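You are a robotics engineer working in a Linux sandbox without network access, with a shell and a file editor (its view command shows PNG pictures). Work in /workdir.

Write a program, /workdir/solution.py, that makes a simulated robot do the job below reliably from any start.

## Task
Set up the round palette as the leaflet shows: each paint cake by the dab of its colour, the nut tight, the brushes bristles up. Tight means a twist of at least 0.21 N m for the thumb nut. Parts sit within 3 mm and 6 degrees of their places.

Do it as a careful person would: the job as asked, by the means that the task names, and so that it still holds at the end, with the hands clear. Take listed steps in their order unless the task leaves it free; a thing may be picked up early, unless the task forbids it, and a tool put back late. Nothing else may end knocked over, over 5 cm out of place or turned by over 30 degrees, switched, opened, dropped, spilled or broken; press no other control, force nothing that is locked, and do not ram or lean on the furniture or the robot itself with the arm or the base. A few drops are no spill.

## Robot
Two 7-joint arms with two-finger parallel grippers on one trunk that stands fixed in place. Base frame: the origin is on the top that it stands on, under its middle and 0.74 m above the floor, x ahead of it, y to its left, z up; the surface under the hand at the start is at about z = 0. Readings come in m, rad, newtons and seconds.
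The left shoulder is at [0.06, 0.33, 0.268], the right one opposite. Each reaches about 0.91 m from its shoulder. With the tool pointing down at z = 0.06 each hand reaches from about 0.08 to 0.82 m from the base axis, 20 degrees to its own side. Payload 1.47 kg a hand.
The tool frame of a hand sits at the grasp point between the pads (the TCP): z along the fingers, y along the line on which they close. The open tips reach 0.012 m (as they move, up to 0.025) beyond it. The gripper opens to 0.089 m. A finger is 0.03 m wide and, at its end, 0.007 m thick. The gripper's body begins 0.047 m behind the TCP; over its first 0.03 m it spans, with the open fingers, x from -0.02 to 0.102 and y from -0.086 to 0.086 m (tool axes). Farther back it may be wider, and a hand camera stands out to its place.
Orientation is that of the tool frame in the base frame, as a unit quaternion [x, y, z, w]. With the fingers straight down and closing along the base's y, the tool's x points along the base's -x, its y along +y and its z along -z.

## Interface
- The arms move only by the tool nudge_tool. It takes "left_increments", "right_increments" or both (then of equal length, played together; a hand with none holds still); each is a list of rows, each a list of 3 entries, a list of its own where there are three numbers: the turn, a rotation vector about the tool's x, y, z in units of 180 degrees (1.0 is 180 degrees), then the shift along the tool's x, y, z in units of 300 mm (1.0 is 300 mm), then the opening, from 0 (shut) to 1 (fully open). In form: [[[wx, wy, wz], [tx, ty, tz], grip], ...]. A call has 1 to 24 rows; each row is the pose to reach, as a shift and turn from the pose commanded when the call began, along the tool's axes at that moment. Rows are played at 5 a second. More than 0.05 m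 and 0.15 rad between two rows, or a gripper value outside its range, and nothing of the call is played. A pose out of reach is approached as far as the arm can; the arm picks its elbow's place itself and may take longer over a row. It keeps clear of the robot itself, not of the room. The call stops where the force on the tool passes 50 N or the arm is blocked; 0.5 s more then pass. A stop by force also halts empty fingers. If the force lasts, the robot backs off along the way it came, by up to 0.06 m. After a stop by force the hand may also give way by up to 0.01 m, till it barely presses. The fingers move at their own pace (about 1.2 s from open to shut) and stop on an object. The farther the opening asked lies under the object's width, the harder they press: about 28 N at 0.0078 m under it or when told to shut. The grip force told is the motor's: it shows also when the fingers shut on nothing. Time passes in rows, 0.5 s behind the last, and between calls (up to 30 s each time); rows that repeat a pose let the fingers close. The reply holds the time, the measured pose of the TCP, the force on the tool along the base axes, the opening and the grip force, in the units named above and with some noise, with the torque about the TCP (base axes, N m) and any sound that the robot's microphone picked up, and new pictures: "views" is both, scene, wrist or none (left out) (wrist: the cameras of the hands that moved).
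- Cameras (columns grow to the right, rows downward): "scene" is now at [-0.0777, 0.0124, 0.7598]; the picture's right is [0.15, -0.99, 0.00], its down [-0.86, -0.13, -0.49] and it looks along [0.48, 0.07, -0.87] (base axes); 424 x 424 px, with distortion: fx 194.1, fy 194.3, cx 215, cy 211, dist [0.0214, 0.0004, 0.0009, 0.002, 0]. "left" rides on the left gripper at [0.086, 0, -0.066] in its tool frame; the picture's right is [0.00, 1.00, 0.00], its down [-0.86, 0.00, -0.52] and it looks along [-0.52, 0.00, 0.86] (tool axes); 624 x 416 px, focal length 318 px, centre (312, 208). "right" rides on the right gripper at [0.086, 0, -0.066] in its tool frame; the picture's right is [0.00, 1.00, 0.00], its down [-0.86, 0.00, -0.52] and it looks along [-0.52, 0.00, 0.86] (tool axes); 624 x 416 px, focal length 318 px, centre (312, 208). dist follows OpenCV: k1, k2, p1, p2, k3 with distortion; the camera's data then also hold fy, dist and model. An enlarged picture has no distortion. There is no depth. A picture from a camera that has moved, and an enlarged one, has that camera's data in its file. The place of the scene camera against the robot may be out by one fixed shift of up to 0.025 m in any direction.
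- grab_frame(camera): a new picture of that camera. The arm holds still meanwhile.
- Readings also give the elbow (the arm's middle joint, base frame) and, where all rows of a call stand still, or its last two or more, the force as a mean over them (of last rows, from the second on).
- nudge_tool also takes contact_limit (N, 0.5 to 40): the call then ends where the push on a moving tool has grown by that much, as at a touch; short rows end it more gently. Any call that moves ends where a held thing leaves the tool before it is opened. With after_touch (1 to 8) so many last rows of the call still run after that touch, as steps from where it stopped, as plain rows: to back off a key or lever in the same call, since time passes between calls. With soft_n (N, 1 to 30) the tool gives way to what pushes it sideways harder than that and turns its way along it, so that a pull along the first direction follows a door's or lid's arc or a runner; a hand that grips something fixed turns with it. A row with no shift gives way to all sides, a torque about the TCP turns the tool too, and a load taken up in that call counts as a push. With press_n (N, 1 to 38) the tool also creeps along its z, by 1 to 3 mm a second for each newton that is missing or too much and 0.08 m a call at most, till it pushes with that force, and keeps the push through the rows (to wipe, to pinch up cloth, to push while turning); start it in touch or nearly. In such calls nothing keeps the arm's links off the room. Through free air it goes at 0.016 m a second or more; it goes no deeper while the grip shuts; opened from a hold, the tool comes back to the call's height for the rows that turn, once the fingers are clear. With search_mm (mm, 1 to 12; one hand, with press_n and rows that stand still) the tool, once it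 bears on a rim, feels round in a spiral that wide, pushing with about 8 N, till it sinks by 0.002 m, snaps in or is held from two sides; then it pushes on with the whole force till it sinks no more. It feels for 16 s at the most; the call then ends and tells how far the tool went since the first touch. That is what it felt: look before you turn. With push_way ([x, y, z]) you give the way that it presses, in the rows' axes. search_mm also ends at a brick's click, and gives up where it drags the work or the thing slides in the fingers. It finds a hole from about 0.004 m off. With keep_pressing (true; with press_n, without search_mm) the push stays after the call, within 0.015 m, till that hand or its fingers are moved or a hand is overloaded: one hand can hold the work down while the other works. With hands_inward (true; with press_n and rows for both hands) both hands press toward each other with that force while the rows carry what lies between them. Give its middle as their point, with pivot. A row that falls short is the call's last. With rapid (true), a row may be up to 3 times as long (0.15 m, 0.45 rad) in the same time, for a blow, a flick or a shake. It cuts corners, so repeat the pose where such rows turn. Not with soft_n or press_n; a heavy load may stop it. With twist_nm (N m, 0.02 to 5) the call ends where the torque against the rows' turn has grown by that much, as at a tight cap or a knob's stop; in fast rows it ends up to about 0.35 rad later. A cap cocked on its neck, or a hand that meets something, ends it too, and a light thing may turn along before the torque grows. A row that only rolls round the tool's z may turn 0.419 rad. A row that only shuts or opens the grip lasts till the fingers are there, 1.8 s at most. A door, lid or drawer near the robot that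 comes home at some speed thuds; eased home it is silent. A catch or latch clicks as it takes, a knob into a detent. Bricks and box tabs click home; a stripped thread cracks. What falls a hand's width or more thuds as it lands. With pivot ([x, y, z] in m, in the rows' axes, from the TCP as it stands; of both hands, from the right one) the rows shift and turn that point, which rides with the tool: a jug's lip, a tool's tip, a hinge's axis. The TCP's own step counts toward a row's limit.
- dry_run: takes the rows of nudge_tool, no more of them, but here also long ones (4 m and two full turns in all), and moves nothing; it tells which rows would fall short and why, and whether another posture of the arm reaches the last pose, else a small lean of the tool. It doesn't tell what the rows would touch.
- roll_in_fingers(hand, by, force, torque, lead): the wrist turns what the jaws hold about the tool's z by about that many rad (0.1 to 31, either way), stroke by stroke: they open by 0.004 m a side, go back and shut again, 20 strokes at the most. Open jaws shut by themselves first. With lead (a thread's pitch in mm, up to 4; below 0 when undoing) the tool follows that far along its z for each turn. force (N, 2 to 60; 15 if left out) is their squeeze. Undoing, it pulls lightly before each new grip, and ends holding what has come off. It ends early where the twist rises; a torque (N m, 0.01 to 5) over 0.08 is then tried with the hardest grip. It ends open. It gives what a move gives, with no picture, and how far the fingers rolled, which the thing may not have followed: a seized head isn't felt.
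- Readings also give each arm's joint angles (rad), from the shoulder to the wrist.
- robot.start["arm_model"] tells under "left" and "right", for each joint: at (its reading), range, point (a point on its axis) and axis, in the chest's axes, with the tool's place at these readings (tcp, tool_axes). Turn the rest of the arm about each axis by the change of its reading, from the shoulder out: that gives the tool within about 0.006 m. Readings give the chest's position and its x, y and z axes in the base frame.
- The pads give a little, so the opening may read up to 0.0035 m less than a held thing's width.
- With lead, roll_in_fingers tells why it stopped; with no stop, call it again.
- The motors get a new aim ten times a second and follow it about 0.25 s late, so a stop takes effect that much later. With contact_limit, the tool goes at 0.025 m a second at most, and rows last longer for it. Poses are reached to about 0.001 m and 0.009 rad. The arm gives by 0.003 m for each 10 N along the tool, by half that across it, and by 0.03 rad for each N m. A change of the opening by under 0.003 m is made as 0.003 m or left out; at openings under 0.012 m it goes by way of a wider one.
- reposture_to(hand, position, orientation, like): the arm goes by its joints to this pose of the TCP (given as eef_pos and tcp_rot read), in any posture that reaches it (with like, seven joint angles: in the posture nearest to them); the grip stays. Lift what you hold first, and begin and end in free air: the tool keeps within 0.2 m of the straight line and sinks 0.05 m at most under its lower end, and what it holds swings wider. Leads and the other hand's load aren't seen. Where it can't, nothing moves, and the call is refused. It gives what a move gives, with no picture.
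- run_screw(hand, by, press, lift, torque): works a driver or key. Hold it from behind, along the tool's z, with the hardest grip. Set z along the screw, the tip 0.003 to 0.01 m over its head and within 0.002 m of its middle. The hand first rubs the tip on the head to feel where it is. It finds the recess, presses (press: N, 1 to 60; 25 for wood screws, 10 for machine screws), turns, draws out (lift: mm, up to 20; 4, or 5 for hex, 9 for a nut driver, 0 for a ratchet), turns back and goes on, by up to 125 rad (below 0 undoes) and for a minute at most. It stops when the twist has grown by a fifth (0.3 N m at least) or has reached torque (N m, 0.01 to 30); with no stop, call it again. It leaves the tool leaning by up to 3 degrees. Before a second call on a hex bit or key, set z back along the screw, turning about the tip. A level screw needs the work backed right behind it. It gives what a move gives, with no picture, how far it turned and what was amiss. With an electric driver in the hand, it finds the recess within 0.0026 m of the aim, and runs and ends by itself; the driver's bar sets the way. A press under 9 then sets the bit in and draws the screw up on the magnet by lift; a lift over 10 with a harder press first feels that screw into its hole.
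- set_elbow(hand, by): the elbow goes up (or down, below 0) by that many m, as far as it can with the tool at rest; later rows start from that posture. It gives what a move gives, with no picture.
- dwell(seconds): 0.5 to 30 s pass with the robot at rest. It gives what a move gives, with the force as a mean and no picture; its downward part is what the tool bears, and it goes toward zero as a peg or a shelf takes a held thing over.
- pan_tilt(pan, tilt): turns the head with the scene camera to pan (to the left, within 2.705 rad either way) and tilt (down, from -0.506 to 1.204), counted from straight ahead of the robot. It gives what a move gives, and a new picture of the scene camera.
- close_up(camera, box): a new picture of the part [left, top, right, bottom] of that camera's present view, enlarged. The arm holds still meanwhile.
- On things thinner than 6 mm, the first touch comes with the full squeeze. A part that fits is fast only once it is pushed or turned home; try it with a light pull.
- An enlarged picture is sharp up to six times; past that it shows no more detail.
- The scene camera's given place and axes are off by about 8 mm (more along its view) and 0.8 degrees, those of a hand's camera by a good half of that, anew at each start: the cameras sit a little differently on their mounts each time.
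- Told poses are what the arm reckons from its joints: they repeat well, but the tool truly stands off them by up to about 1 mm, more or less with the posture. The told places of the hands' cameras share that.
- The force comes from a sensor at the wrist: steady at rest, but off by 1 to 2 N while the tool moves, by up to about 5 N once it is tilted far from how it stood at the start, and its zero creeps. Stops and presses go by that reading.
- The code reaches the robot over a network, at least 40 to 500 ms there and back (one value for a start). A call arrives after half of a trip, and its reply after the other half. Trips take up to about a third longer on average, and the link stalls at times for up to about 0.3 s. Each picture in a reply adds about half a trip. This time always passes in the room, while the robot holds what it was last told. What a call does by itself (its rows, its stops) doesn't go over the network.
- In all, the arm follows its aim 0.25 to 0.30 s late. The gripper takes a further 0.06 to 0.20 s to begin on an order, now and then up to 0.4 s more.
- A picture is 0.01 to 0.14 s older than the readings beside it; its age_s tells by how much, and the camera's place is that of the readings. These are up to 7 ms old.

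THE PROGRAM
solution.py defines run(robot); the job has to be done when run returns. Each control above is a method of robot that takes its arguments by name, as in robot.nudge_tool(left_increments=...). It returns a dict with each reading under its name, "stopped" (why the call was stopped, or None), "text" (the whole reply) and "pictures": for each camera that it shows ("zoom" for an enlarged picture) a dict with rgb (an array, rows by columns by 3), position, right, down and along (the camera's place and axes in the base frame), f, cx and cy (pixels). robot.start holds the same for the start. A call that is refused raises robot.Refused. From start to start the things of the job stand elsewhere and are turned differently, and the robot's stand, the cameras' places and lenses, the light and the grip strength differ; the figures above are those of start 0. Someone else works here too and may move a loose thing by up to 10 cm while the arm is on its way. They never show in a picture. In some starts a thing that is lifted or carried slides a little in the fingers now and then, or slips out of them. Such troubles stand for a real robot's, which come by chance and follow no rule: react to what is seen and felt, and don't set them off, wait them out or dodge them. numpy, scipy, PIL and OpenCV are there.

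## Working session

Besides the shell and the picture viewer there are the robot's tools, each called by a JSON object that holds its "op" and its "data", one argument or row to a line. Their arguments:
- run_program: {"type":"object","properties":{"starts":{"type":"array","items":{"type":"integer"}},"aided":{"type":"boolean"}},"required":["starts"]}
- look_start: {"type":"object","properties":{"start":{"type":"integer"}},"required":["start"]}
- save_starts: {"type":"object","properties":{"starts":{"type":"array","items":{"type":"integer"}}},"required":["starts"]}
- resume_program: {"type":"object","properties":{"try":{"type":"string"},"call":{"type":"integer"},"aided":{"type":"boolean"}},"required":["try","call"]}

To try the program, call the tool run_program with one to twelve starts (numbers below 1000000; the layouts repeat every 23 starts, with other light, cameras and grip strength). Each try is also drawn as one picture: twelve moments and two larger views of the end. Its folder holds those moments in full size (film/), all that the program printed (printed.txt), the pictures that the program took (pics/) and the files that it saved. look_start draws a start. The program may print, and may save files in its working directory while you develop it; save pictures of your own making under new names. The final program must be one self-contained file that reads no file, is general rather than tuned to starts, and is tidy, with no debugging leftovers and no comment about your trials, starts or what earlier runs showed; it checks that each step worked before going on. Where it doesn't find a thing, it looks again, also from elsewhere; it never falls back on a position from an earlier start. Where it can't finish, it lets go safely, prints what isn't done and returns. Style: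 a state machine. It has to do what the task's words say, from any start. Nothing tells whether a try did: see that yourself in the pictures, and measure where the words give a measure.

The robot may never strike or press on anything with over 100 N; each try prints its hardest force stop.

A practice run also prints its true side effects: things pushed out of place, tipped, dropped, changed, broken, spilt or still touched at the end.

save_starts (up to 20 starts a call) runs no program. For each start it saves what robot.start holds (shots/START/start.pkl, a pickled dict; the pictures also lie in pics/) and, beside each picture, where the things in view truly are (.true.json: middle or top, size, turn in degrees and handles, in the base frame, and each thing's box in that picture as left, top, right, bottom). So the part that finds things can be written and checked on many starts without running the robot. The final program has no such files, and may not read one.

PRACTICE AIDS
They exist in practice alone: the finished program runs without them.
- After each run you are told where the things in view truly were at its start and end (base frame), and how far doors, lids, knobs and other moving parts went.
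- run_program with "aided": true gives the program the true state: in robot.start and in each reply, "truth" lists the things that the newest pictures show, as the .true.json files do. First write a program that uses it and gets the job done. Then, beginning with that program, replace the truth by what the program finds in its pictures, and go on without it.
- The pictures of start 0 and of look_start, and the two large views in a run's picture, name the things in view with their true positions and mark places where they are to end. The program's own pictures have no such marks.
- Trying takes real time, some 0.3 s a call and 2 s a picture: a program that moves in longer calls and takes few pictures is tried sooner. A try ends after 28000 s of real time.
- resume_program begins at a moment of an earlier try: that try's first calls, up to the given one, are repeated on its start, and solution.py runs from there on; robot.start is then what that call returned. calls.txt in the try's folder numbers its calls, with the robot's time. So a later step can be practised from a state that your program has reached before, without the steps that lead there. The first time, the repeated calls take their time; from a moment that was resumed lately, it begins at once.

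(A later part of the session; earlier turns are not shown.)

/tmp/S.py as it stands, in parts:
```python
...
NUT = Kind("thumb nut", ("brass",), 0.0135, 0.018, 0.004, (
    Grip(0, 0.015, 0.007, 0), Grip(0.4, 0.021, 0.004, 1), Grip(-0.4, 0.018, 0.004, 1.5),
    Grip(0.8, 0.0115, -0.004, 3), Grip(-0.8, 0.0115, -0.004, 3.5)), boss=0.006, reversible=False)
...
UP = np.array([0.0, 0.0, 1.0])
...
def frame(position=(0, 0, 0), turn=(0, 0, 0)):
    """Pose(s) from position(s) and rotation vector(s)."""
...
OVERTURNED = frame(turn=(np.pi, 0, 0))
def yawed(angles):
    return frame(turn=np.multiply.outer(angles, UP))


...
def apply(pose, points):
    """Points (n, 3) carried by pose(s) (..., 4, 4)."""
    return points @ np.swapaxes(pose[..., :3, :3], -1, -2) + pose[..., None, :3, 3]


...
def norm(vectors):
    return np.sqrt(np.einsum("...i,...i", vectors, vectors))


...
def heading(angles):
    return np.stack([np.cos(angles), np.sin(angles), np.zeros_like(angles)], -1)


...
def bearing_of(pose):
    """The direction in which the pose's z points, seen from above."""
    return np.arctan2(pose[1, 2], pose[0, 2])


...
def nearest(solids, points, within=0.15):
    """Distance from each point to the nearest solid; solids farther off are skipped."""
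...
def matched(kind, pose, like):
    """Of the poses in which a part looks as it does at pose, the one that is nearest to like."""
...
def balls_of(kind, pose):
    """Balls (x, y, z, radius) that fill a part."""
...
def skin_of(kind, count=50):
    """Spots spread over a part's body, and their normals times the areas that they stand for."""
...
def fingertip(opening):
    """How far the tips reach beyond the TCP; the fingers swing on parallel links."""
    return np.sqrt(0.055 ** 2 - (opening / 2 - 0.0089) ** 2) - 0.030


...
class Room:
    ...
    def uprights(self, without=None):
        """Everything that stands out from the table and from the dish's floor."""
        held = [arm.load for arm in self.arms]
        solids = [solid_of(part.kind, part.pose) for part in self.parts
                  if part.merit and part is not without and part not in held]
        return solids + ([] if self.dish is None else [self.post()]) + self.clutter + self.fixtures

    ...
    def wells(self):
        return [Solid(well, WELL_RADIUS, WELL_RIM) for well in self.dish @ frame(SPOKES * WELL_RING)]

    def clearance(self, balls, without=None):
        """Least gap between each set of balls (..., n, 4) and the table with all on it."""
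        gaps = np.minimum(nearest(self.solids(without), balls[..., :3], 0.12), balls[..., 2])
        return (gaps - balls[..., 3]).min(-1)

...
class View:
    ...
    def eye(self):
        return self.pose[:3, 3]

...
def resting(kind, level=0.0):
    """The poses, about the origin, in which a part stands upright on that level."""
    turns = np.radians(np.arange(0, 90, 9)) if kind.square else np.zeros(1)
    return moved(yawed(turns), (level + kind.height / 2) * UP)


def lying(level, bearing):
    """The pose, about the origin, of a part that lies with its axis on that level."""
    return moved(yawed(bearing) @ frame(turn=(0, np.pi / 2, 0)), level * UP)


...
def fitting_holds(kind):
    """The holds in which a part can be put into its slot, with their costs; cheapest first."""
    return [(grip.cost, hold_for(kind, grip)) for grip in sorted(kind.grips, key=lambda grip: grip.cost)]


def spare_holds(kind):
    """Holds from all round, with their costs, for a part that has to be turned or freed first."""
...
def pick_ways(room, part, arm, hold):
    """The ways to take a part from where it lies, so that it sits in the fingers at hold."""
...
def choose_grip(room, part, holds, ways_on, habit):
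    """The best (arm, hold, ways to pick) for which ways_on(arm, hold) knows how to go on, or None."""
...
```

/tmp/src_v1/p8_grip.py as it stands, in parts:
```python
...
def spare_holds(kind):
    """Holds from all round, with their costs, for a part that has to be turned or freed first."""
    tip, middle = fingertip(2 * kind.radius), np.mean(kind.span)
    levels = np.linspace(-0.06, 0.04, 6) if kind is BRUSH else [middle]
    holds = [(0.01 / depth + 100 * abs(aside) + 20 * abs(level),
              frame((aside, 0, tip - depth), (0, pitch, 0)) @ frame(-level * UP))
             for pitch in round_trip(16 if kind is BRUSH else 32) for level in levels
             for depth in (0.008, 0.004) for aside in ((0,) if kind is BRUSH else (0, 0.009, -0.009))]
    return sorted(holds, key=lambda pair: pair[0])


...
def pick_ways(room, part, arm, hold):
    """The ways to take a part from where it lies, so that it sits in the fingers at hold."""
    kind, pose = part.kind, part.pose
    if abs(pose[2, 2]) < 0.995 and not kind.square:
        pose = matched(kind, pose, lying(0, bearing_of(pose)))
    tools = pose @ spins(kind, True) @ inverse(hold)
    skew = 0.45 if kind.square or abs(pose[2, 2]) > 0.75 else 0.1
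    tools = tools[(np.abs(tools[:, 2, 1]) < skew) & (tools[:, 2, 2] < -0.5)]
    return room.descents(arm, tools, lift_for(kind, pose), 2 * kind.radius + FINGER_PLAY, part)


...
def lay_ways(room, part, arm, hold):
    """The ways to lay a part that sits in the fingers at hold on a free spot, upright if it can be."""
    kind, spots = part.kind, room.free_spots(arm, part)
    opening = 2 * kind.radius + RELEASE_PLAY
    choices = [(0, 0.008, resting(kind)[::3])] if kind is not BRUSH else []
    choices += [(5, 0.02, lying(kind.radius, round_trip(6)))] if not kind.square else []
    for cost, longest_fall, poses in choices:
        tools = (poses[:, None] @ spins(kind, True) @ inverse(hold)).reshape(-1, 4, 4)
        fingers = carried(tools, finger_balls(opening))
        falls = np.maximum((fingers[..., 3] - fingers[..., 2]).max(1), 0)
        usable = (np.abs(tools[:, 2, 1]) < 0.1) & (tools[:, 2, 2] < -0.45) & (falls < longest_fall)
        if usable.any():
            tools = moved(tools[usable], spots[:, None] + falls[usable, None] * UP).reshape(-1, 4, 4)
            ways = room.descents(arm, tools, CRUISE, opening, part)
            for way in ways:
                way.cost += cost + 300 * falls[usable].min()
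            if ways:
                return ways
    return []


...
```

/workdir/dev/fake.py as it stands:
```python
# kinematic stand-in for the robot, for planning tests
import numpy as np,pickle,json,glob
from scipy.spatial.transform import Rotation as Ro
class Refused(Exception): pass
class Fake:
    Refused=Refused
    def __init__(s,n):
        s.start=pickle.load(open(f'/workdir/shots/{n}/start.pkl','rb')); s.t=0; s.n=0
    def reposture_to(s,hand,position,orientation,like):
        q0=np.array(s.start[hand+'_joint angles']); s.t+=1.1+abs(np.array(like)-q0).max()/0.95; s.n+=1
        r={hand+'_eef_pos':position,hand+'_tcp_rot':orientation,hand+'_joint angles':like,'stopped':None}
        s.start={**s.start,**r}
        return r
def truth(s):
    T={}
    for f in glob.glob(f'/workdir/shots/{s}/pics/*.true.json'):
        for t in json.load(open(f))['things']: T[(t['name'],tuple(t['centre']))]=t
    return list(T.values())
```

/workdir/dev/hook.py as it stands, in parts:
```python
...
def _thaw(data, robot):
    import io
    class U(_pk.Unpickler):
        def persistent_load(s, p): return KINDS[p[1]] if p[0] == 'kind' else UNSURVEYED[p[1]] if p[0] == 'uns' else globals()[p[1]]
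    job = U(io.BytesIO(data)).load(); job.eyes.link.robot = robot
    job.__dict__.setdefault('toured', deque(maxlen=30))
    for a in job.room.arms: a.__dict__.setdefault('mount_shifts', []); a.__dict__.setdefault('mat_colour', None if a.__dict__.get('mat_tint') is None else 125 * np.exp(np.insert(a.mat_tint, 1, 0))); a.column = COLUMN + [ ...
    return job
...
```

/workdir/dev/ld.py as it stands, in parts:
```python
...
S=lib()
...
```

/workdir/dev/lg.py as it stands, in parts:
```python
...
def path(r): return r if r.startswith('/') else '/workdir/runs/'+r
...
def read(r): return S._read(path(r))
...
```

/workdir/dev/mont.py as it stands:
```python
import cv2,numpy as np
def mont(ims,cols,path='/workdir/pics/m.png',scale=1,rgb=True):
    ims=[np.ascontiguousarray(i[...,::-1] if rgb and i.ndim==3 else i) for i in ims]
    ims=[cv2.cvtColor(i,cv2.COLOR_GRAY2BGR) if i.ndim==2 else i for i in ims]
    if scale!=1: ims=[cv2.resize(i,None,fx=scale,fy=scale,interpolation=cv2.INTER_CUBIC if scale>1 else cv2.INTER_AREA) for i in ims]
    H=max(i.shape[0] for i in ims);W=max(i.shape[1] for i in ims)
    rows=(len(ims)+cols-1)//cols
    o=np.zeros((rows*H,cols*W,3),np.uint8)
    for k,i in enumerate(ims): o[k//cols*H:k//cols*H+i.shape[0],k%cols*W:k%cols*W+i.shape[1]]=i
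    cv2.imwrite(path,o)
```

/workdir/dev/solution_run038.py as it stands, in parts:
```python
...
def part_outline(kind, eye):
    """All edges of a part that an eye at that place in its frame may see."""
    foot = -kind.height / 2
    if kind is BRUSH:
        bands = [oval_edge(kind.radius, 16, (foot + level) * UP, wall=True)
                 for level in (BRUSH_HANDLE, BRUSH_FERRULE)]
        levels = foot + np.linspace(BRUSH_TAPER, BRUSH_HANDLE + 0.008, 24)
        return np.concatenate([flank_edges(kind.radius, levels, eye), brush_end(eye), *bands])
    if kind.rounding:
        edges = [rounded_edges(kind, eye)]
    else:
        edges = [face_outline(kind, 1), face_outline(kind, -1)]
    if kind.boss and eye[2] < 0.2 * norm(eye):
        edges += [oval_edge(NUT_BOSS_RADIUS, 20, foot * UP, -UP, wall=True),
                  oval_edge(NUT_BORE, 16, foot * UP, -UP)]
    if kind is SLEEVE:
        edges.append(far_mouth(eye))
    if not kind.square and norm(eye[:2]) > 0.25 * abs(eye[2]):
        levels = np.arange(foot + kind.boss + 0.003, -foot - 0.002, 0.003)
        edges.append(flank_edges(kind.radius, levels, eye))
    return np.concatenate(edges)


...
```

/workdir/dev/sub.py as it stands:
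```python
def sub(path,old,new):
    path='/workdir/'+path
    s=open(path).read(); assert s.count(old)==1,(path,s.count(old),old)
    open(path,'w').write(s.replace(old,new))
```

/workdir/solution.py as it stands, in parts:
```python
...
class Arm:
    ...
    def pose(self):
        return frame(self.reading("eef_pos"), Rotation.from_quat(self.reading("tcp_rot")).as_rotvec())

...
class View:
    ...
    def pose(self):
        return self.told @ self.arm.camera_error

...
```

```bash
cd /workdir && for f in runs/02[6-9]_*/printed.txt runs/03[0-8]_*/printed.txt; do grep -H "left the\|DROP" $f | grep -v "^.*DROP" | sed 's/stopped in row \([0-9]*\).*: the held/row \1 held/; s/; the commanded.*//' ; done | cut -c6-150 | grep -v "^034\|^03[0-3].*has left" | head -80; echo; cat dev/drops.py | head -60; echo; cat dev/nuts.py | head -40
```

```text
027_start69/printed.txt:grasp: the red paint cake has left the fingers
027_start69/printed.txt:grasp: the spacer sleeve has left the fingers
027_start69/printed.txt:grasp: the brush plate has left the fingers
027_start69/printed.txt:grasp: the thumb nut has left the fingers
027_start69/printed.txt:grasp: the brush has left the fingers
027_start70/printed.txt:grasp: the red paint cake has left the fingers
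027_start70/printed.txt:grasp: the brush plate has left the fingers
027_start70/printed.txt:grasp: the spacer sleeve has left the fingers
027_start70/printed.txt:grasp: the thumb nut has left the fingers
027_start70/printed.txt:grasp: the brush has left the fingers
027_start71/printed.txt:grasp: the teal paint cake has left the fingers
027_start71/printed.txt:grasp: the thumb nut has left the fingers
027_start71/printed.txt:grasp: the brush has left the fingers
027_start72/printed.txt:grasp: the grey paint cake has left the fingers
027_start72/printed.txt:grasp: the spacer sleeve has left the fingers
027_start72/printed.txt:grasp: the thumb nut has left the fingers
027_start72/printed.txt:grasp: the brush has left the fingers
027_start73/printed.txt:grasp: the teal paint cake has left the fingers
027_start73/printed.txt:grasp: the spacer sleeve has left the fingers
027_start73/printed.txt:grasp: the brush plate has left the fingers
027_start73/printed.txt:grasp: the thumb nut has left the fingers
027_start73/printed.txt:grasp: the brush has left the fingers
027_start74/printed.txt:grasp: the black paint cake has left the fingers
027_start74/printed.txt:grasp: the spacer sleeve has left the fingers
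027_start74/printed.txt:grasp: the thumb nut has left the fingers
027_start74/printed.txt:grasp: the brush has left the fingers
027_start75/printed.txt:grasp: the beige paint cake has left the fingers
027_start75/printed.txt:carry: the left arm was stopped on its way: stopped (left hand): the held thing left the tool
027_start75/printed.txt:grasp: the spacer sleeve has left the fingers
027_start75/printed.txt:grasp: the thumb nut has left the fingers
027_start75/printed.txt:grasp: the brush has left the fingers
027_start76/printed.txt:grasp: the right hand was stopped: row 5 held thing left the tool
027_start76/printed.txt:grasp: the blue paint cake has left the fingers
027_start76/printed.txt:grasp: the brush plate has left the fingers
027_start76/printed.txt:grasp: the left hand was stopped: row 6 held thing left the tool
027_start76/printed.txt:grasp: the spacer sleeve has left the fingers
027_start76/printed.txt:grasp: the thumb nut has left the fingers
027_start76/printed.txt:grasp: the right hand was stopped: row 6 held thing left the tool
027_start76/printed.txt:grasp: the brush has left the fingers
027_start77/printed.txt:grasp: the purple paint cake has left the fingers
027_start77/printed.txt:grasp: the spacer sleeve has left the fingers
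027_start77/printed.txt:grasp: the thumb nut has left the fingers
027_start77/printed.txt:grasp: the brush has left the fingers
027_start78/printed.txt:grasp: the blue paint cake has left the fingers
027_start78/printed.txt:grasp: the spacer sleeve has left the fingers
027_start78/printed.txt:grasp: the thumb nut has left the fingers
027_start78/printed.txt:grasp: the brush has left the fingers
027_start79/printed.txt:grasp: the brown paint cake has left the fingers
027_start79/printed.txt:grasp: the brush plate has left the fingers
027_start79/printed.txt:grasp: the thumb nut has left the fingers
027_start79/printed.txt:grasp: the right hand was stopped: row 6 held thing left the tool
027_start79/printed.txt:grasp: the brush has left the fingers
027_start80/printed.txt:grasp: the beige paint cake has left the fingers
027_start80/printed.txt:grasp: the brush plate has left the fingers
027_start80/printed.txt:grasp: the spacer sleeve has left the fingers
027_start80/printed.txt:grasp: the thumb nut has left the fingers
028_start100/printed.txt:grasp: the left hand was stopped: row 6 held thing left the tool
028_start101/printed.txt:grasp: the right hand was stopped: row 6 held thing left the tool
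028_start101/printed.txt:carry: the left arm was stopped on its way: stopped (left hand): the held thing left the tool
028_start101/printed.txt:grasp: the left hand was stopped: row 6 held thing left the tool
028_start92/printed.txt:grasp: the left hand was stopped: row 6 held thing left the tool
028_start92/printed.txt:grasp: the left hand was stopped: row 6 held thing left the tool
028_start94/printed.txt:grasp: the right hand was stopped: row 6 held thing left the tool
028_start94/printed.txt:grasp: the right hand was stopped: row 6 held thing left the tool
028_start94/printed.txt:grasp: the left hand was stopped: row 6 held thing left the tool
035_start17/printed.txt:grasp: the left hand was stopped: row 6 held thing left the tool
035_start17/printed.txt:grasp: the left hand was stopped: row 6 held thing left the tool
035_start17/printed.txt:grasp: the left hand was stopped: row 6 held thing left the tool
035_start18/printed.txt:grasp: the right hand was stopped: row 5 held thing left the tool
035_start22/printed.txt:grasp: the right hand was stopped: row 6 held thing left the tool
035_start22/printed.txt:grasp: the right hand was stopped: row 6 held thing left the tool
036_start1003/printed.txt:grasp: the right hand was stopped: row 6 held thing left the tool
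036_start1003/printed.txt:grasp: the right hand was stopped: row 6 held thing left the tool
036_start1004/printed.txt:grasp: the left hand was stopped: row 5 held thing left the tool
036_start1004/printed.txt:grasp: the left hand was stopped: row 5 held thing left the tool
037_start2004/printed.txt:grasp: the right hand was stopped: row 5 held thing left the tool
037_start2004/printed.txt:grasp: the left hand was stopped: row 6 held thing left the tool
037_start2009/printed.txt:grasp: the left hand was stopped: row 5 held thing left the tool
037_start2010/printed.txt:grasp: the left hand was stopped: row 5 held thing left the tool
038_start2015/printed.txt:grasp: the left hand was stopped: row 5 held thing left the tool

import sys; sys.path[:0]=['/workdir/dev']
from lg import *
def cases(runs=None):
    out=[]
    for r in runs or ['022_start%d'%s for s in (23,24,26,27,28,31,32,34)]:
        L=read(r)
        for e in L:
            if e[0]=='state' and e[2]=='DROPPED':
                out.append((r,e[1],e[4],pics_in(r,e[1]+1,e[1]+40)[:4]))
    return out
def load_case(c):
    r,n,name,ns=c; L=read(r); e=[e for e in L if e[0]=='state' and e[1]==n][0]
    job=S._thaw(e[3],None); link=job.eyes.link; views=[]
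    for k in ns:
        for x in L:
            if x[0]=='call' and n<x[1]<k: link.readings.update(x[4])
        link.robot=Replay(r,L,k-1); side=link.robot.q[0][3]['camera']
        v=job.eyes.snap([a for a in job.room.arms if a.side==side][0]); v.truth=link.readings.get('truth'); views.append(v)
    return job,views

import sys,time,pickle,os; sys.path[:0]=['/workdir/dev']
from lg import *
np.set_printoptions(precision=3,suppress=True,linewidth=200)
CASES=[('025_start46',424,'up'),('025_start46',446,'down'),('025_start46',469,'lie'),('025_start46',484,'lie'),('025_start46',497,'lie'),
('025_start55',428,'down'),('025_start55',452,'tilt'),('025_start55',610,'tilt'),('025_start55',741,'tilt'),('025_start55',763,'down'),
('025_start56',454,'down'),('025_start56',479,'lie'),('025_start56',494,'lie'),('025_start49',406,'down'),('025_start49',430,'lie')]
def case(r,a):
    ps=pics_in(r,a,a+16)[:4]; job=view_at(r,ps[0])[0]; return job,[view_at(r,n)[1] for n in ps]
if __name__=='__main__':
  for r,a,lab in CASES:
    job,V=case(r,a); room=job.room; part=job.part; t=time.time()
    known,alike=room.uprights(),room.look_alikes('brass'); R=[S.redraw(v,'brass',known,alike) for v in V]
    hints=S.patches(R[0],S.NUT); hint=hints[S.norm(hints-V[1].middle).argmin()]
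    g=S.locate(V[:1],R[:1],part,hint,known); f=S.locate(V,R,part,hint,known)
    ins=[S.inspect(v,S.NUT,f.pose) for v in V]
    print(r,a,lab,'wide',round(g.merit,2),g.pose[:3,2],'all',round(f.merit,2),f.pose[:3,3],f.pose[:3,2],[i and round(float(i.merit),2) for i in ins],round(time.time()-t,1))
```

```bash
cd /workdir && cat src/p6b_seek.py; sed -n 110,300p src/p2_arm.py
```

```text
# ---------------------------------------------------------------------------------------------
# Finding a part that may lie any way up
# ---------------------------------------------------------------------------------------------

HINT_LEVEL, HINT_CELL = 0.015, 0.003
# How a nut comes to rest: on its boss, on its top, on its rim, or on both rim and boss.
NUT_LIES = np.array([np.eye(4), OVERTURNED,
                     *(yawed(bearing) @ frame(turn=(0, tilt, 0))
                       for tilt in (np.pi / 2, 0.96) for bearing in round_trip(12))])


def redraw(view, colour, known, alike):
    """The view with 1 where it shows that colour and -1 where it does not.

    It has 0 where a known solid may be in the way, or where the colour is that of an alike one.
    Steel may mirror the dish, so for steel white counts as 0 too.
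    """
    smooth = cv2.blur(view.image, (3, 3))

    def gap(names, shading):
        return np.min([colour_gap(smooth, name, shading) for name in names], 0)

    def free_of(solids):
        pixels = np.stack(np.meshgrid(*(np.arange(1.5, size, 4) for size in view.size)), -1)
        return cv2.resize(view.shows(view.on_level(pixels, 0), solids).astype(np.float32), view.size)

    looks = set(looks_of(colour)) - {"bore"}
    coloured = (gap(looks, 0.3) < 0.33) & (gap(looks, 0.05) < gap(("mat", "white"), 0.05))
    mirrored = (colour == "steel") & (gap(["white"], 0.3) < 0.1)
    marks = np.where(coloured, free_of(alike), -free_of(known) * ~mirrored)
    redrawn = copy(view)
    redrawn.image = cv2.GaussianBlur(marks, (0, 0), 1.2)
    return redrawn


def patches(redrawn, kind):
    """The middles of the patches in a redrawn view that may be a part of this kind, best first."""
    points, values = redrawn.plan(redrawn.middle, 1.3 * redrawn.eye[2], HINT_LEVEL, HINT_CELL)
    size = 0.6 * max(kind.radius, 0.012) / HINT_CELL
    near, around = (ndimage.gaussian_filter(np.maximum(values, 0), blur) for blur in (size, 3 * size))
    contrast = near - 1.3 * around
    peaks = (contrast > 0.12) & (contrast == ndimage.maximum_filter(contrast, int(4 * size)))
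    return points[peaks][np.argsort(-contrast[peaks])]


def coverage(redrawn_views, kind, poses):
    """For each pose: the area of right less that of wrong colour that a part covers, and their sum.

    The areas are told in mean silhouettes. A pose that sinks into the table is marked down.
    """
    spots, normals = skin_of(kind)
    shares = normals * 2 / norm(normals).sum() / len(redrawn_views)
    spots, shares = apply(poses, spots), shares @ np.swapaxes(poses[:, :3, :3], 1, 2)
    values = np.hstack([np.abs(np.sum(shares * unit(view.eye - spots), -1)) * view.colours(spots)
                        for view in redrawn_views])
    foot = poses[:, 2, 3] - poses[:, 2, 2] * kind.height / 2
    sunk = np.maximum(-np.minimum(spots[..., 2].min(1), foot) - 0.001, 0)
    return values.sum(1) - 100 * sunk, np.abs(values).sum(1)


def covering_poses(redrawn_views, kind, hint):
    """The poses in which a part best covers the patch that the first view shows at hint."""
    chance = np.random.default_rng(0)
    spots, first = skin_of(kind)[0], redrawn_views[0]
    middle = frame(np.mean(kind.span) * UP)
    anchors = [first.on_level(first.pixels(hint), level) for level in 0.11 * chance.random(3000) ** 2]
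    poses = (frame(anchors, Rotation.random(len(anchors), chance).as_rotvec())
             @ frame(-chance.choice(spots, len(anchors))))
    poses = poses[np.argsort(-coverage(redrawn_views, kind, poses)[0])[:24]]
    lever = np.ptp(spots, axis=0).max() / 2
    for spread in np.geomspace(0.006, 0.0007, 14):
        shifts, turns = chance.normal(0, spread, (2, 24, 3)) * (np.arange(24) > 0)[:, None]
        nudged = poses[:, None] @ middle @ frame(shifts, turns / lever) @ inverse(middle)
        scores = coverage(redrawn_views, kind, nudged.reshape(-1, 4, 4))[0].reshape(len(poses), -1)
        poses = nudged[np.arange(len(poses)), scores.argmax(1)]
    return poses[np.argsort(-scores.max(1))]


def locate(views, redrawn_views, part, hint, solids):
    """The likeliest sighting of a part at the patch that the first of the views shows at hint."""
    kind = part.kind
    middle = frame(np.mean(kind.span) * UP)
    poses = covering_poses(redrawn_views, kind, hint)[:16:2]
    if kind is NUT:
        poses = frame((poses[0] @ middle)[:3, 3]) @ NUT_LIES @ inverse(middle)
    elif not kind.reversible:
        poses = np.concatenate([poses, poses @ middle @ OVERTURNED @ inverse(middle)])
    for kept in (4, 1):
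        fits = [fit(views, outline_of(kind), pose, ANY_WAY, 0.003, solids) for pose in poses]
        poses = np.array([each.pose for each in fits])
        balance, area = coverage(redrawn_views, kind, poses)
        merits = np.clip(1.8 * balance / (area + 0.25), 0, 1) * [each.merit(kind) for each in fits]
        # The plain top of a nut fits its underside as well, so the underside is given the edge.
        best = np.argsort(0.03 * (kind is NUT) * poses[:, 2, 2] - merits)[:kept]
        poses = poses[best]
    return Sighting(poses[0], part.colour, merits[best[0]])


        axes = np.einsum("njab,jb->nja", chain[..., :3, :3], self.axes)
        points = np.einsum("njab,jb->nja", chain[..., :3, :3], self.points) + chain[..., :3, 3]
        return chain[:, -1] @ self.flange, points, axes

    def solve(self, poses, seeds, steps=12):
        """Postures near the seeds that reach the poses, and which of them do."""
        postures = np.array(seeds, float)
        for _ in range(steps):
            tools, points, axes = self.forward(postures)
            error = np.c_[poses[:, :3, 3] - tools[:, :3, 3],
                          0.3 * turn_of(poses[:, :3, :3] @ np.swapaxes(tools[:, :3, :3], 1, 2))]
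            columns = np.concatenate([np.cross(axes, tools[:, None, :3, 3] - points), 0.3 * axes], -1)
            free = np.ones_like(postures)
            for _ in range(2):
                usable = columns * free[..., None]
                gram = np.swapaxes(usable, 1, 2) @ usable + 2e-4 * np.eye(6)
                change = (usable @ np.linalg.solve(gram, error[..., None]))[..., 0]
                free *= ~(((postures <= self.low + 0.06) & (change < 0))
                          | ((postures >= self.high - 0.06) & (change > 0)))
            change /= np.maximum(np.abs(change).max(1, keepdims=True) / 0.5, 1)
            postures = np.clip(postures + change, self.low + 0.06, self.high - 0.06)
        return postures, norm(error) < 0.002

    def postures_for(self, poses):
        """Elbow-up postures for the poses: (indices of the poses, postures)."""
        swings = np.array([(0, 0), (0.9, 0), (-0.9, 0), (0, 1.6), (0, -1.6), (0, 2.8), (0, -2.8)])
        index = np.repeat(np.arange(len(poses)), len(swings))
        elbow, wrist = np.tile(swings, (len(poses), 1)).T
        toward = poses[index, :3, 3] - 0.2 * poses[index, :3, 2] - self.shoulder
        bearing = np.arctan2(toward[:, 1], toward[:, 0]) * self.axes[0, 2]
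        seeds = np.tile([0, -0.1, 0, 2.1, 0, 1.0, 0], (len(index), 1))
        seeds[:, 0], seeds[:, 2], seeds[:, 4] = bearing - 0.8 * elbow, elbow, wrist
        tools, _, axes = self.forward(seeds)
        across, wanted = tools[:, :3, 0], poses[index, :3, 0]
        seeds[:, 6] = np.arctan2(np.sum(np.cross(across, wanted) * axes[:, 6], 1),
                                 np.sum(across * wanted, 1))
        postures, reached = self.solve(poses[index], np.clip(seeds, self.low + 0.1, self.high - 0.1), 25)
        return index[reached], postures[reached]

    def strain(self, postures):
        """How awkward the postures are: twisted, stretched, bent back or near a joint's stop."""
        room = np.minimum(postures - self.low, self.high - postures)
        return (0.5 * postures[:, 2] ** 2 + 0.12 * postures[:, 4] ** 2
                + 6 * (np.maximum(0.35 - room, 0) ** 2).sum(1)
                + 3 * np.maximum(0.7 - postures[:, 3], 0) + 1.5 * np.maximum(0.2 - postures[:, 5], 0))

    def shape(self, postures):
        """Tool poses, and the upper arm and the forearm as balls."""
        tools, points, axes = self.forward(postures)
        shoulder, bend, elbow, wrist = (points[:, joint] for joint in (1, 2, 3, 4))
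        along = axes[:, 4] * np.sum((wrist - elbow) * axes[:, 4], 1, keepdims=True)

        def balls(*entries):
            return np.stack([np.c_[centre, np.full(len(centre), size)] for centre, size in entries], 1)

        upper = balls(*[(shoulder + share * (bend - shoulder) + side * axes[:, 1], 0.05)
                        for share in (0, 0.25) for side in (-0.045, 0.045)],
                      *[(shoulder + share * (bend - shoulder), 0.055) for share in (0.5, 0.75)],
                      *[(elbow + side * axes[:, 3], 0.05) for side in (-0.045, 0.045)])
        lower = balls(*[(wrist - share * along, 0.05) for share in (0.8, 0.6, 0.4, 0.2)],
                      *[(wrist + side * axes[:, 5], 0.042) for side in (-0.025, 0.025)])
        return tools, upper, lower

    def balls(self):
        """The whole arm as it stands."""
        _, upper, lower = self.shape(self.joints[None])
        return np.vstack([self.column, upper[0], lower[0], carried(self.pose, hand_balls(self.opening))])

    def keep_out(self):
        """The room that the robot keeps free round this arm; more round the links that move."""
        balls = np.vstack([self.balls(), carried(self.pose, self.burden())])
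        balls[len(self.column):, 3] += 0.015
        return balls

    def burden(self):
        """The hand and what it holds, as balls in the tool frame."""
        balls = hand_balls(self.opening)
        return np.vstack([balls, balls_of(self.load.kind, self.hold)]) if self.load else balls

    def lowest(self):
        """Height of the lowest point of the hand and of what it holds."""
        balls = carried(self.pose, self.burden())
        return (balls[:, 2] - balls[:, 3]).min()

    def is_gripping(self):
        """Whether something keeps the fingers from the opening that they were told."""
        return self.opening > self.grip + 0.0025

    def _play(self, poses, **options):
        steps = inverse(self.aim) @ poses
        grip = float(np.clip(self.grip / FULL_OPENING, 0, 1))
        rows = [[(turn_of(step) / np.pi).tolist(), (step[:3, 3] / 0.3).tolist(), grip] for step in steps]
        reply = self.link.call("nudge_tool", **{f"{self.side}_increments": rows}, **options)
        shortfalls = (f"{key}: {reply[key]}" for key in reply if "out of reach" in key)
        return reply["stopped"] or next(shortfalls, None)

    def _resync(self):
        lag = inverse(self.aim) @ self.pose
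        if norm(lag[:3, 3]) > 0.003 or norm(turn_of(lag)) > 0.03:
            self.aim = self.pose

    def glide(self, goal, stride=0.035, **options):
        """Moves the tool straight to goal. Returns why it was stopped, if it was."""
        start = self.aim
        way = goal[:3, 3] - start[:3, 3]
        count = int(np.ceil(max(norm(way) / stride, norm(turn_of(inverse(start) @ goal)) / 0.12, 1)))
        poses = between(start, goal, np.arange(1, count + 1) / count)
        stopped = None
        for first in range(0, count, 24):
            stopped = self._play(poses[first:first + 24], **options)
            self.aim = poses[first:first + 24][-1]
            if stopped:
                share = (self.pose[:3, 3] - start[:3, 3]) @ way / max(way @ way, 1e-9)
                self.aim = between(start, goal, [share])[0]
                break
        self._resync()
        return stopped

    def rise(self, height, **options):
        return self.glide(moved(self.aim, height * UP), **options)

    def set_opening(self, opening):
        self.grip = opening
        self._play(self.aim[None])

    def press_down(self, force, **options):
        down = (-self.aim[2, :3]).tolist()
        self._play(np.stack([self.aim] * 2), press_n=force, push_way=down, **options)
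        self.aim = self.pose

    def swing(self, posture, goal=None, halvings=3):
        """Goes by the joints to that posture, or to goal in the like of it; by halves if refused."""
        goal = self.forward(posture[None])[0][0] if goal is None else goal
        try:
            reply = self.link.call("reposture_to", hand=self.side, position=goal[:3, 3].tolist(),
                                   orientation=Rotation.from_matrix(goal[:3, :3]).as_quat().tolist(),
                                   like=posture.tolist())
        except NoWay:
            if not halvings or not self.load:
                raise
            self.swing((self.joints + posture) / 2, None, halvings - 1)
            self.swing(posture, goal, halvings - 1)
            return
        self.aim = goal
        self._resync()
        if reply["stopped"]:
            raise Setback(f"the {self.side} arm was stopped on its way: {reply['stopped']}")

    def roll(self, angle, **options):
        """Screws on what is between the jaws. Returns the reply."""
        reply = self.link.call("roll_in_fingers", hand=self.side, by=angle, **options)
        self.aim, self.grip = self.pose, self.opening
        return reply
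```

```bash
cd /workdir && nproc && cat dev/ld.py && grep -n "def resting" -A14 src/*.py | cut -d- -f3- | head -30; grep -n "def lying" -A6 src/*.py | cut -d- -f3-; cat > dev/nook.py <<'E'
# which poses of a part that has fallen into the dish can the planner take it from?
import sys,time; sys.path[:0]=['/workdir/dev']
from lg import *
from functools import partial
from multiprocessing import Pool
np.set_printoptions(precision=3,suppress=True,linewidth=200)
def stage(r,name,k=0):
    L=read(r); e=[e for e in L if e[0]=='state' and e[2]=='APPROACH' and e[4]==name][k]
    return S._thaw(e[3],None)
def plan(job,local):
    room,part=job.room,job.part; kind=part.kind
    part.pose=room.dish@local; part.merit=1; part.upset=True
    if hasattr(job,'plan_grip'): 
        c=job.plan_grip(); return 'ok' if c else None
    if S.choose_grip(room,part,S.fitting_holds(kind),partial(S.place_ways,room,part,job.slot),job.arm): return 'fit'
    if S.choose_grip(room,part,S.spare_holds(kind),partial(S.lay_ways,room,part),job.arm): return 'lay'
    for _,h in S.spare_holds(kind):
        if any(S.pick_ways(room,part,a,h) for a in room.arms): return 'pickonly'
def free(job,kind,local,margin=-0.001):
    b=S.balls_of(kind,job.room.dish@local); return job.room.clearance(b[None],job.part)[0]>margin
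def samples(job,kind,lie,n,g):
    out=[]
    while len(out)<n:
        a=g.uniform(0,2*np.pi); r=g.uniform(0.02,0.075); nook=g.random()<.4
        if nook: a=(g.integers(12)+.5)*np.pi/6; r=.09
        h=kind.radius if lie=='lie' else kind.height/2
        turn=S.yawed(g.uniform(0,6.3))@{'up':np.eye(4),'down':S.OVERTURNED,'lie':S.frame(turn=(0,np.pi/2,0))}[lie]
        for r in (np.arange(r,.02,-.0005) if nook else [r]):
            p=S.frame(S.heading(np.array(a))*r+(S.DISH_FLOOR+h)*S.UP)@turn
            if free(job,kind,p,-0.0003): out.append(p); break
    return out
def one(a):
    r,name,p=a; job=stage(r,name); t=time.time(); return plan(job,p),time.time()-t
if __name__=='__main__':
    g=np.random.default_rng(0)
    for r in ('036_start1007','036_start1009'):
        for name,lies in (('thumb nut',('up','down','lie')),('spacer sleeve',('up','lie')),('beige paint cake',('up','lie')),('brush plate',('up',))):
            if len(sys.argv)>1 and not any(s in name for s in sys.argv[1:]): continue
            for lie in lies:
                job=stage(r,name); P=samples(job,job.part.kind,lie,12,g)
                with Pool(4) as pool: R=pool.map(one,[(r,name,p) for p in P])
                print(r,name,lie,' '.join(f'{S.norm(p[:2,3])*1000:.0f}:{x}' for p,(x,t) in zip(P,R)),'t',round(max(t for x,t in R),1),flush=True)
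E
OMP_NUM_THREADS=1 OPENBLAS_NUM_THREADS=1 timeout 560 python3 dev/nook.py
```

```text
2
import sys,pickle,glob,types,numpy as np,cv2,importlib.util
sys.path[:0]=['/workdir/dev']
from mont import mont
import fake
np.set_printoptions(precision=4,suppress=True,linewidth=220)
def lib():
    m=types.ModuleType('S'); sys.modules['S']=m
    src=''.join(open(f).read() for f in sorted(glob.glob('/workdir/src/p*.py')))
    open('/tmp/S.py','w').write(src); exec(compile(src,'/tmp/S.py','exec'),m.__dict__); return m
S=lib()
def mkview(e,arm):
    arm.pose=e['tool']; t=e['told']
    v=S.View(arm,dict(position=t[:3,3],right=t[:3,0],down=t[:3,1],along=t[:3,2],f=e['focal'],cx=e['centre'][0]+.5,cy=e['centre'][1]+.5,rgb=e['rgb']),e['blockers'][34:])
    v.rgb=e['rgb']; v.name=e['name']; v.truth=e.get('truth'); v.e=e; return v
class A:
    def __init__(s,side): s.side=side; s.camera_error=np.eye(4); s.load=None; s.opening=0.012; s.mat_tint=None
def load(path):
    L=pickle.load(open(path+'/log.pkl','rb')); arms={h:A(h) for h in('left','right')}
    return [mkview(e,arms[e['side']]) for e in L if 'rgb' in e],arms
def survey(n): return load(glob.glob(f'/workdir/runs/01[12]_start{n}')[0])
def truth(vs):
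    T={}
    for v in vs:
        for t in v.truth or []: T[(t['name'],tuple(t['centre']))]=t
    return list(T.values())
def calibrated(n):
    vs,arms=survey(n); R=[S.find_dish(v) for v in vs]
    for side,arm in arms.items():
        V=[v for v,r in zip(vs,R) if r is not None and v.arm is arm]; g=[r for v,r in zip(vs,R) if r is not None and v.arm is arm][0]
        f=S.fit(V,S.dish_outline,g,S.ON_A_LEVEL,0.012,calibrate=True); f=S.fit(V,S.dish_outline,f.pose,S.ON_A_LEVEL,0.003,calibrate=True)
    return vs,arms,f.pose
def draw(v,outline_for,pose,half=None,scale=3,solids=()):
    t=S.trace(v,outline_for,pose,0,solids); c=v.pixels(pose[:3,3]); 
    if t is None: return np.zeros((10,10,3),np.uint8)
    px=v.pixels(S.apply(pose,t.points)); half=half or int(abs(px-c).max()+8)
    M=np.array([[scale,0,-(c[0]-half)*scale],[0,scale,-(c[1]-half)*scale]],float)
    im=np.clip(cv2.warpAffine(v.image,M,(int(2*half*scale),)*2,flags=cv2.INTER_CUBIC),0,255).astype(np.uint8)
    m=abs(t.misfit(pose))
    for p,s,e in zip(px,t.sharp,m):
        q=(M@[*p,1]).round().astype(int); cv2.circle(im,tuple(map(int,q)),1,(0,255,0) if s and e<1 else (255,0,0) if s else (0,0,255),-1)
    return im
src/p6a_find.py:50:def resting(kind, level=0.0):
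    """The poses, about the origin, in which a part stands upright on that level."""
    turns = np.radians(np.arange(0, 90, 9)) if kind.square else np.zeros(1)
    return moved(yawed(turns), (level + kind.height / 2) * UP)


def lying(level, bearing):
    """The pose, about the origin, of a part that lies with its axis on that level."""
    return moved(yawed(bearing) @ frame(turn=(0, np.pi / 2, 0)), level * UP)


def redness(colours):
    return tint_of(colours)[..., 0]


src/p6a_find.py:56:def lying(level, bearing):
    """The pose, about the origin, of a part that lies with its axis on that level."""
    return moved(yawed(bearing) @ frame(turn=(0, np.pi / 2, 0)), level * UP)


def redness(colours):
    return tint_of(colours)[..., 0]
036_start1007 thumb nut up 65:None 53:fit 65:None 65:None 65:None 56:fit 65:None 47:fit 65:None 65:None 65:None 65:None t 8.1
036_start1007 thumb nut down 55:lay 47:None 49:pickonly 59:pickonly 44:None 65:None 65:None 65:None 65:None 65:None 65:None 65:None t 8.1
036_start1007 thumb nut lie 67:None 68:None 67:None 67:None 45:None 67:None 67:None 67:None 59:None 61:lay 67:None 67:None t 8.3
036_start1007 spacer sleeve up 43:fit 58:fit 49:fit 68:fit 68:fit 68:fit 68:fit 68:fit 52:fit 59:fit 68:fit 61:fit t 1.3
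036_start1007 spacer sleeve lie 55:None 52:None 52:None 50:None 54:None 54:None 57:None 54:None 52:lay 53:None 54:None 52:None t 7.0
036_start1007 beige paint cake up 58:lay 46:fit 47:fit 58:fit 58:fit 27:fit 58:fit 58:fit 29:fit 58:fit 33:fit 32:fit t 4.9
036_start1007 beige paint cake lie 62:None 47:lay 36:lay 63:None 63:None 45:lay 64:lay 64:None 45:lay 62:None 65:lay 53:lay t 53.0
036_start1007 brush plate up 38:lay 42:lay 41:fit 44:None 39:fit 38:fit 41:fit 40:fit 38:fit 36:lay 38:fit 43:None t 8.4
036_start1009 thumb nut up 65:None 65:None 65:None 65:None 46:fit 47:lay 65:None 65:None 54:lay 59:lay 48:fit 46:fit t 7.1
036_start1009 thumb nut down 50:lay 65:None 44:None 65:None 51:lay 65:None 65:None 65:None 65:None 53:lay 65:None 65:None t 6.6
036_start1009 thumb nut lie 67:None 67:None 49:None 67:None 67:None 67:None 67:None 67:None 67:None 67:None 67:None 68:None t 5.1
036_start1009 spacer sleeve up 68:fit 68:fit 68:fit 46:fit 58:fit 68:fit 69:fit 62:fit 69:fit 40:fit 50:fit 68:fit t 0.7
036_start1009 spacer sleeve lie 56:None 52:None 52:None 54:None 51:fit 52:None 54:None 58:None 52:None 53:None 53:None 56:None t 5.8
036_start1009 beige paint cake up 58:fit 58:fit 58:fit 31:fit 45:fit 47:fit 58:fit 46:fit 43:fit 35:fit 35:fit 58:fit t 0.5
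036_start1009 beige paint cake lie 29:fit 65:lay 63:None 31:fit 63:lay 43:None 63:lay 61:None 40:lay 63:None 63:None 50:lay t 44.2
036_start1009 brush plate up 40:fit 39:fit 41:fit 44:None 38:fit 43:None 41:fit 38:fit 41:fit 38:lay 38:fit 38:fit t 5.4
```

```bash
cd /workdir && git -C /workdir status >/dev/null 2>&1; cp -r src dev/src_run038 && cat > /tmp/ed1.py <<'E'
import sys; sys.path[:0]=['/workdir/dev']
from sub import sub
sub('src/p8_grip.py','''    choices += [(5, 0.02, lying(kind.radius, round_trip(6)))] if not kind.square else []
''','''    choices += [(5, 0.02, lying(kind.radius, round_trip(6)))] if not kind.square else []
    choices += [(15, 0.008, resting(kind) @ OVERTURNED)] if kind is NUT else []
''')
sub('src/p8_grip.py','''    holds = [(0.01 / depth + 100 * abs(aside) + 20 * abs(level),
              frame((aside, 0, tip - depth), (0, pitch, 0)) @ frame(-level * UP))
             for pitch in round_trip(16 if kind is BRUSH else 32) for level in levels
             for depth in (0.008, 0.004) for aside in ((0,) if kind is BRUSH else (0, 0.009, -0.009))]
''','''    asides = [0] if kind is BRUSH else [0, 0.007, -0.007, 0.0115, -0.0115]
    holds = [(0.01 / depth + 100 * abs(aside) + 20 * abs(level),
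              frame((aside, 0, tip - depth), (0, pitch, 0)) @ frame(-level * UP))
             for pitch in round_trip(16 if kind is BRUSH else 32) for level in levels
             for depth in (0.008, 0.004) for aside in asides]
''')
E
cat dev/sub.py; python3 /tmp/ed1.py; sed -i 's/Pool(4)/Pool(2)/' dev/nook.py; OMP_NUM_THREADS=1 OPENBLAS_NUM_THREADS=1 timeout 560 python3 dev/nook.py nut
```

```text
def sub(path,old,new):
    path='/workdir/'+path
    s=open(path).read(); assert s.count(old)==1,(path,s.count(old),old)
    open(path,'w').write(s.replace(old,new))
036_start1007 thumb nut up 65:lay 53:fit 65:None 65:None 65:None 56:fit 65:None 47:fit 65:lay 65:lay 65:None 65:None t 5.1
036_start1007 thumb nut down 55:lay 47:None 49:lay 59:lay 44:lay 65:None 65:None 65:None 65:None 65:None 65:None 65:None t 7.2
036_start1007 thumb nut lie 67:None 68:None 67:None 67:None 45:None 67:None 67:None 67:None 59:None 61:lay 67:None 67:None t 6.9
036_start1009 thumb nut up 58:fit 49:fit 65:lay 65:None 65:None 65:None 65:None 52:fit 59:lay 65:None 65:None 57:fit t 4.8
036_start1009 thumb nut down 65:None 65:None 65:None 65:None 54:lay 49:lay 58:lay 57:lay 65:None 65:None 65:None 65:None t 7.6
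036_start1009 thumb nut lie 68:None 67:None 68:None 68:lay 67:None 44:lay 44:None 59:None 67:None 44:fit 67:None 67:None t 4.4
```

```bash
cd /workdir && md5sum solution.py && diff -r src dev/src_run038; cat > dev/nook2.py <<'E'
# how many neighbouring cakes have to go before a part in the dish can be taken?
import sys,time; sys.path[:0]=['/workdir/dev']
from nook import *
def one2(a):
    r,name,p=a; job=stage(r,name); t=time.time(); room,part=job.room,job.part
    part.pose=room.dish@p; part.merit=1; part.upset=True
    cakes=sorted((c for c in room.parts if c.kind is S.CAKE and c.seat is not None),key=lambda c:S.norm(c.pose[:3,3]-part.pose[:3,3]))
    for k in range(5):
        if k: cakes[k-1].merit=0
        if S.choose_grip(room,part,S.fitting_holds(part.kind),partial(S.place_ways,room,part,job.slot),job.arm): return f'fit{k}',time.time()-t
        if S.choose_grip(room,part,S.spare_holds(part.kind),partial(S.lay_ways,room,part),job.arm): return f'lay{k}',time.time()-t
    return None,time.time()-t
if __name__=='__main__':
    g=np.random.default_rng(0)
    for r in ('036_start1007','036_start1009'):
        for name,lies in (('thumb nut',('up','down','lie')),('spacer sleeve',('lie',)),('brush plate',('up',))):
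            if len(sys.argv)>1 and not any(s in name for s in sys.argv[1:]): continue
            for lie in lies:
                job=stage(r,name); P=samples(job,job.part.kind,lie,8,g)
                with Pool(2) as pool: R=pool.map(one2,[(r,name,p) for p in P])
                print(r,name,lie,' '.join(f'{S.norm(p[:2,3])*1000:.0f}:{x}' for p,(x,t) in zip(P,R)),'t',round(max(t for x,t in R),1),flush=True)
E
OMP_NUM_THREADS=1 OPENBLAS_NUM_THREADS=1 timeout 570 python3 dev/nook2.py nut sleeve
```

```text
8818a07ac58073228196f196f2407c02  solution.py
diff -r src/p8_grip.py dev/src_run038/p8_grip.py
26d25
<     asides = [0] if kind is BRUSH else [0, 0.007, -0.007, 0.0115, -0.0115]
30c29
<              for depth in (0.008, 0.004) for aside in asides]
---
>              for depth in (0.008, 0.004) for aside in ((0,) if kind is BRUSH else (0, 0.009, -0.009))]
70d68
<     choices += [(15, 0.008, resting(kind) @ OVERTURNED)] if kind is NUT else []
036_start1007 thumb nut up 65:lay0 53:fit0 65:lay1 65:fit1 65:fit1 56:fit0 65:fit1 47:fit0 t 5.1
036_start1007 thumb nut down 65:None 65:None 65:None 65:None 55:lay0 47:None 49:lay0 59:lay0 t 11.4
036_start1007 thumb nut lie 64:lay2 44:lay0 67:lay2 62:lay2 67:lay2 68:lay2 67:lay1 50:lay0 t 14.9
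036_start1007 spacer sleeve lie 55:None 50:None 55:None 58:lay1 56:None 49:None 56:None 55:None t 9.7
036_start1009 thumb nut up 65:lay1 65:lay0 65:fit1 54:fit0 49:fit0 58:fit0 57:fit0 65:fit1 t 4.9
036_start1009 thumb nut down 65:None 65:None 65:None 65:None 65:None 65:None 65:None 65:None t 12.0
036_start1009 thumb nut lie 44:lay0 44:None 59:None 67:lay1 44:fit0 67:None 67:lay1 67:lay1 t 9.2
036_start1009 spacer sleeve lie 53:None 54:None 52:None 51:fit1 54:None 56:lay1 51:None 56:lay1 t 11.0
```

```bash
cd /workdir && cat > /tmp/ed2.py <<'E'
import sys; sys.path[:0]=['/workdir/dev']
from sub import sub
s=open('/workdir/src/p8_grip.py').read()
a=s.index('    tip, middle = fingertip(2 * kind.radius), np.mean(kind.span)'); b=s.index('    return sorted(holds, key=lambda pair: pair[0])')
s=s[:a]+'''    if kind is BRUSH:
        pitches, asides = round_trip(16), [0]
        bites = [(0.01 / depth + 20 * abs(level), level, depth)
                 for level in np.linspace(-0.06, 0.04, 6) for depth in (0.008, 0.004)]
    else:
        pitches, asides = round_trip(32), [0, 0.008, -0.008, 0.0115, -0.0115]
        bites = [(0.01 / depth, np.mean(kind.span), depth) for depth in (0.008, 0.004)]
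        bites += [(5, end, 0.004) for end in kind.span]
    holds = [(cost + 100 * abs(aside),
              frame((aside, 0, fingertip(2 * kind.radius) - depth), (0, pitch, 0)) @ frame(-level * UP))
             for pitch in pitches for aside in asides for cost, level, depth in bites]
'''+s[b:]
open('/workdir/src/p8_grip.py','w').write(s)
sub('src/p8_grip.py','''        pose = matched(kind, pose, lying(0, bearing_of(pose)))
''','''        pose = matched(kind, pose, lying(0, bearing_of(pose)))
    elif not kind.square:
        x, y, _ = pose[:3, 3] - room.dish[:3, 3]
        like = yawed(np.arctan2(y, x))
        pose = matched(kind, pose, like if pose[2, 2] > 0 else like @ OVERTURNED)
''')
sub('dev/nook.py',"""        h=kind.radius if lie=='lie' else kind.height/2
""","""        h=kind.radius if lie=='lie' else 0.0123 if lie=='tilt' else kind.height/2
""")
sub('dev/nook.py',"'lie':S.frame(turn=(0,np.pi/2,0))}","'lie':S.frame(turn=(0,np.pi/2,0)),'tilt':S.frame(turn=(0,.96,0))}")
sub('dev/nook.py',"b=S.balls_of(kind,job.room.dish@local); return job.room.clearance(b[None],job.part)[0]>margin",
"p=S.apply(job.room.dish@local,S.skin_of(kind,200)[0]); room=job.room; return S.nearest(room.uprights(job.part)+room.wells(),p).min()>margin")
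sub('dev/nook2.py',"('up','down','lie')","('up','down','lie','tilt')")
E
python3 /tmp/ed2.py; OMP_NUM_THREADS=1 OPENBLAS_NUM_THREADS=1 timeout 570 python3 dev/nook2.py nut
```

```text
036_start1007 thumb nut up 65:lay0 53:fit0 65:lay0 65:lay0 65:lay0 56:fit0 65:lay0 47:fit0 t 3.2
036_start1007 thumb nut down 65:lay0 65:lay0 65:lay0 65:lay0 55:lay0 47:lay0 49:lay0 59:lay0 t 16.2
036_start1007 thumb nut lie 69:lay0 64:lay2 44:lay0 68:lay2 62:lay2 67:lay1 68:lay2 67:lay1 t 21.8
036_start1007 thumb nut tilt 65:None 65:lay0 70:fit2 63:fit1 67:lay2 69:fit1 63:lay2 64:None t 21.0
036_start1009 thumb nut up 65:lay0 45:lay0 65:lay0 65:lay0 65:lay0 59:lay0 65:lay0 65:lay0 t 3.5
036_start1009 thumb nut down 58:lay0 49:lay0 65:lay0 65:lay0 65:lay0 65:lay0 65:lay0 52:lay0 t 23.8
036_start1009 thumb nut lie 59:lay0 65:lay0 61:lay0 67:lay2 57:lay0 67:lay1 70:lay0 66:lay1 t 29.9
036_start1009 thumb nut tilt 63:fit1 54:lay1 49:lay0 58:lay0 57:lay1 68:fit2 69:lay1 67:lay2 t 16.9
```

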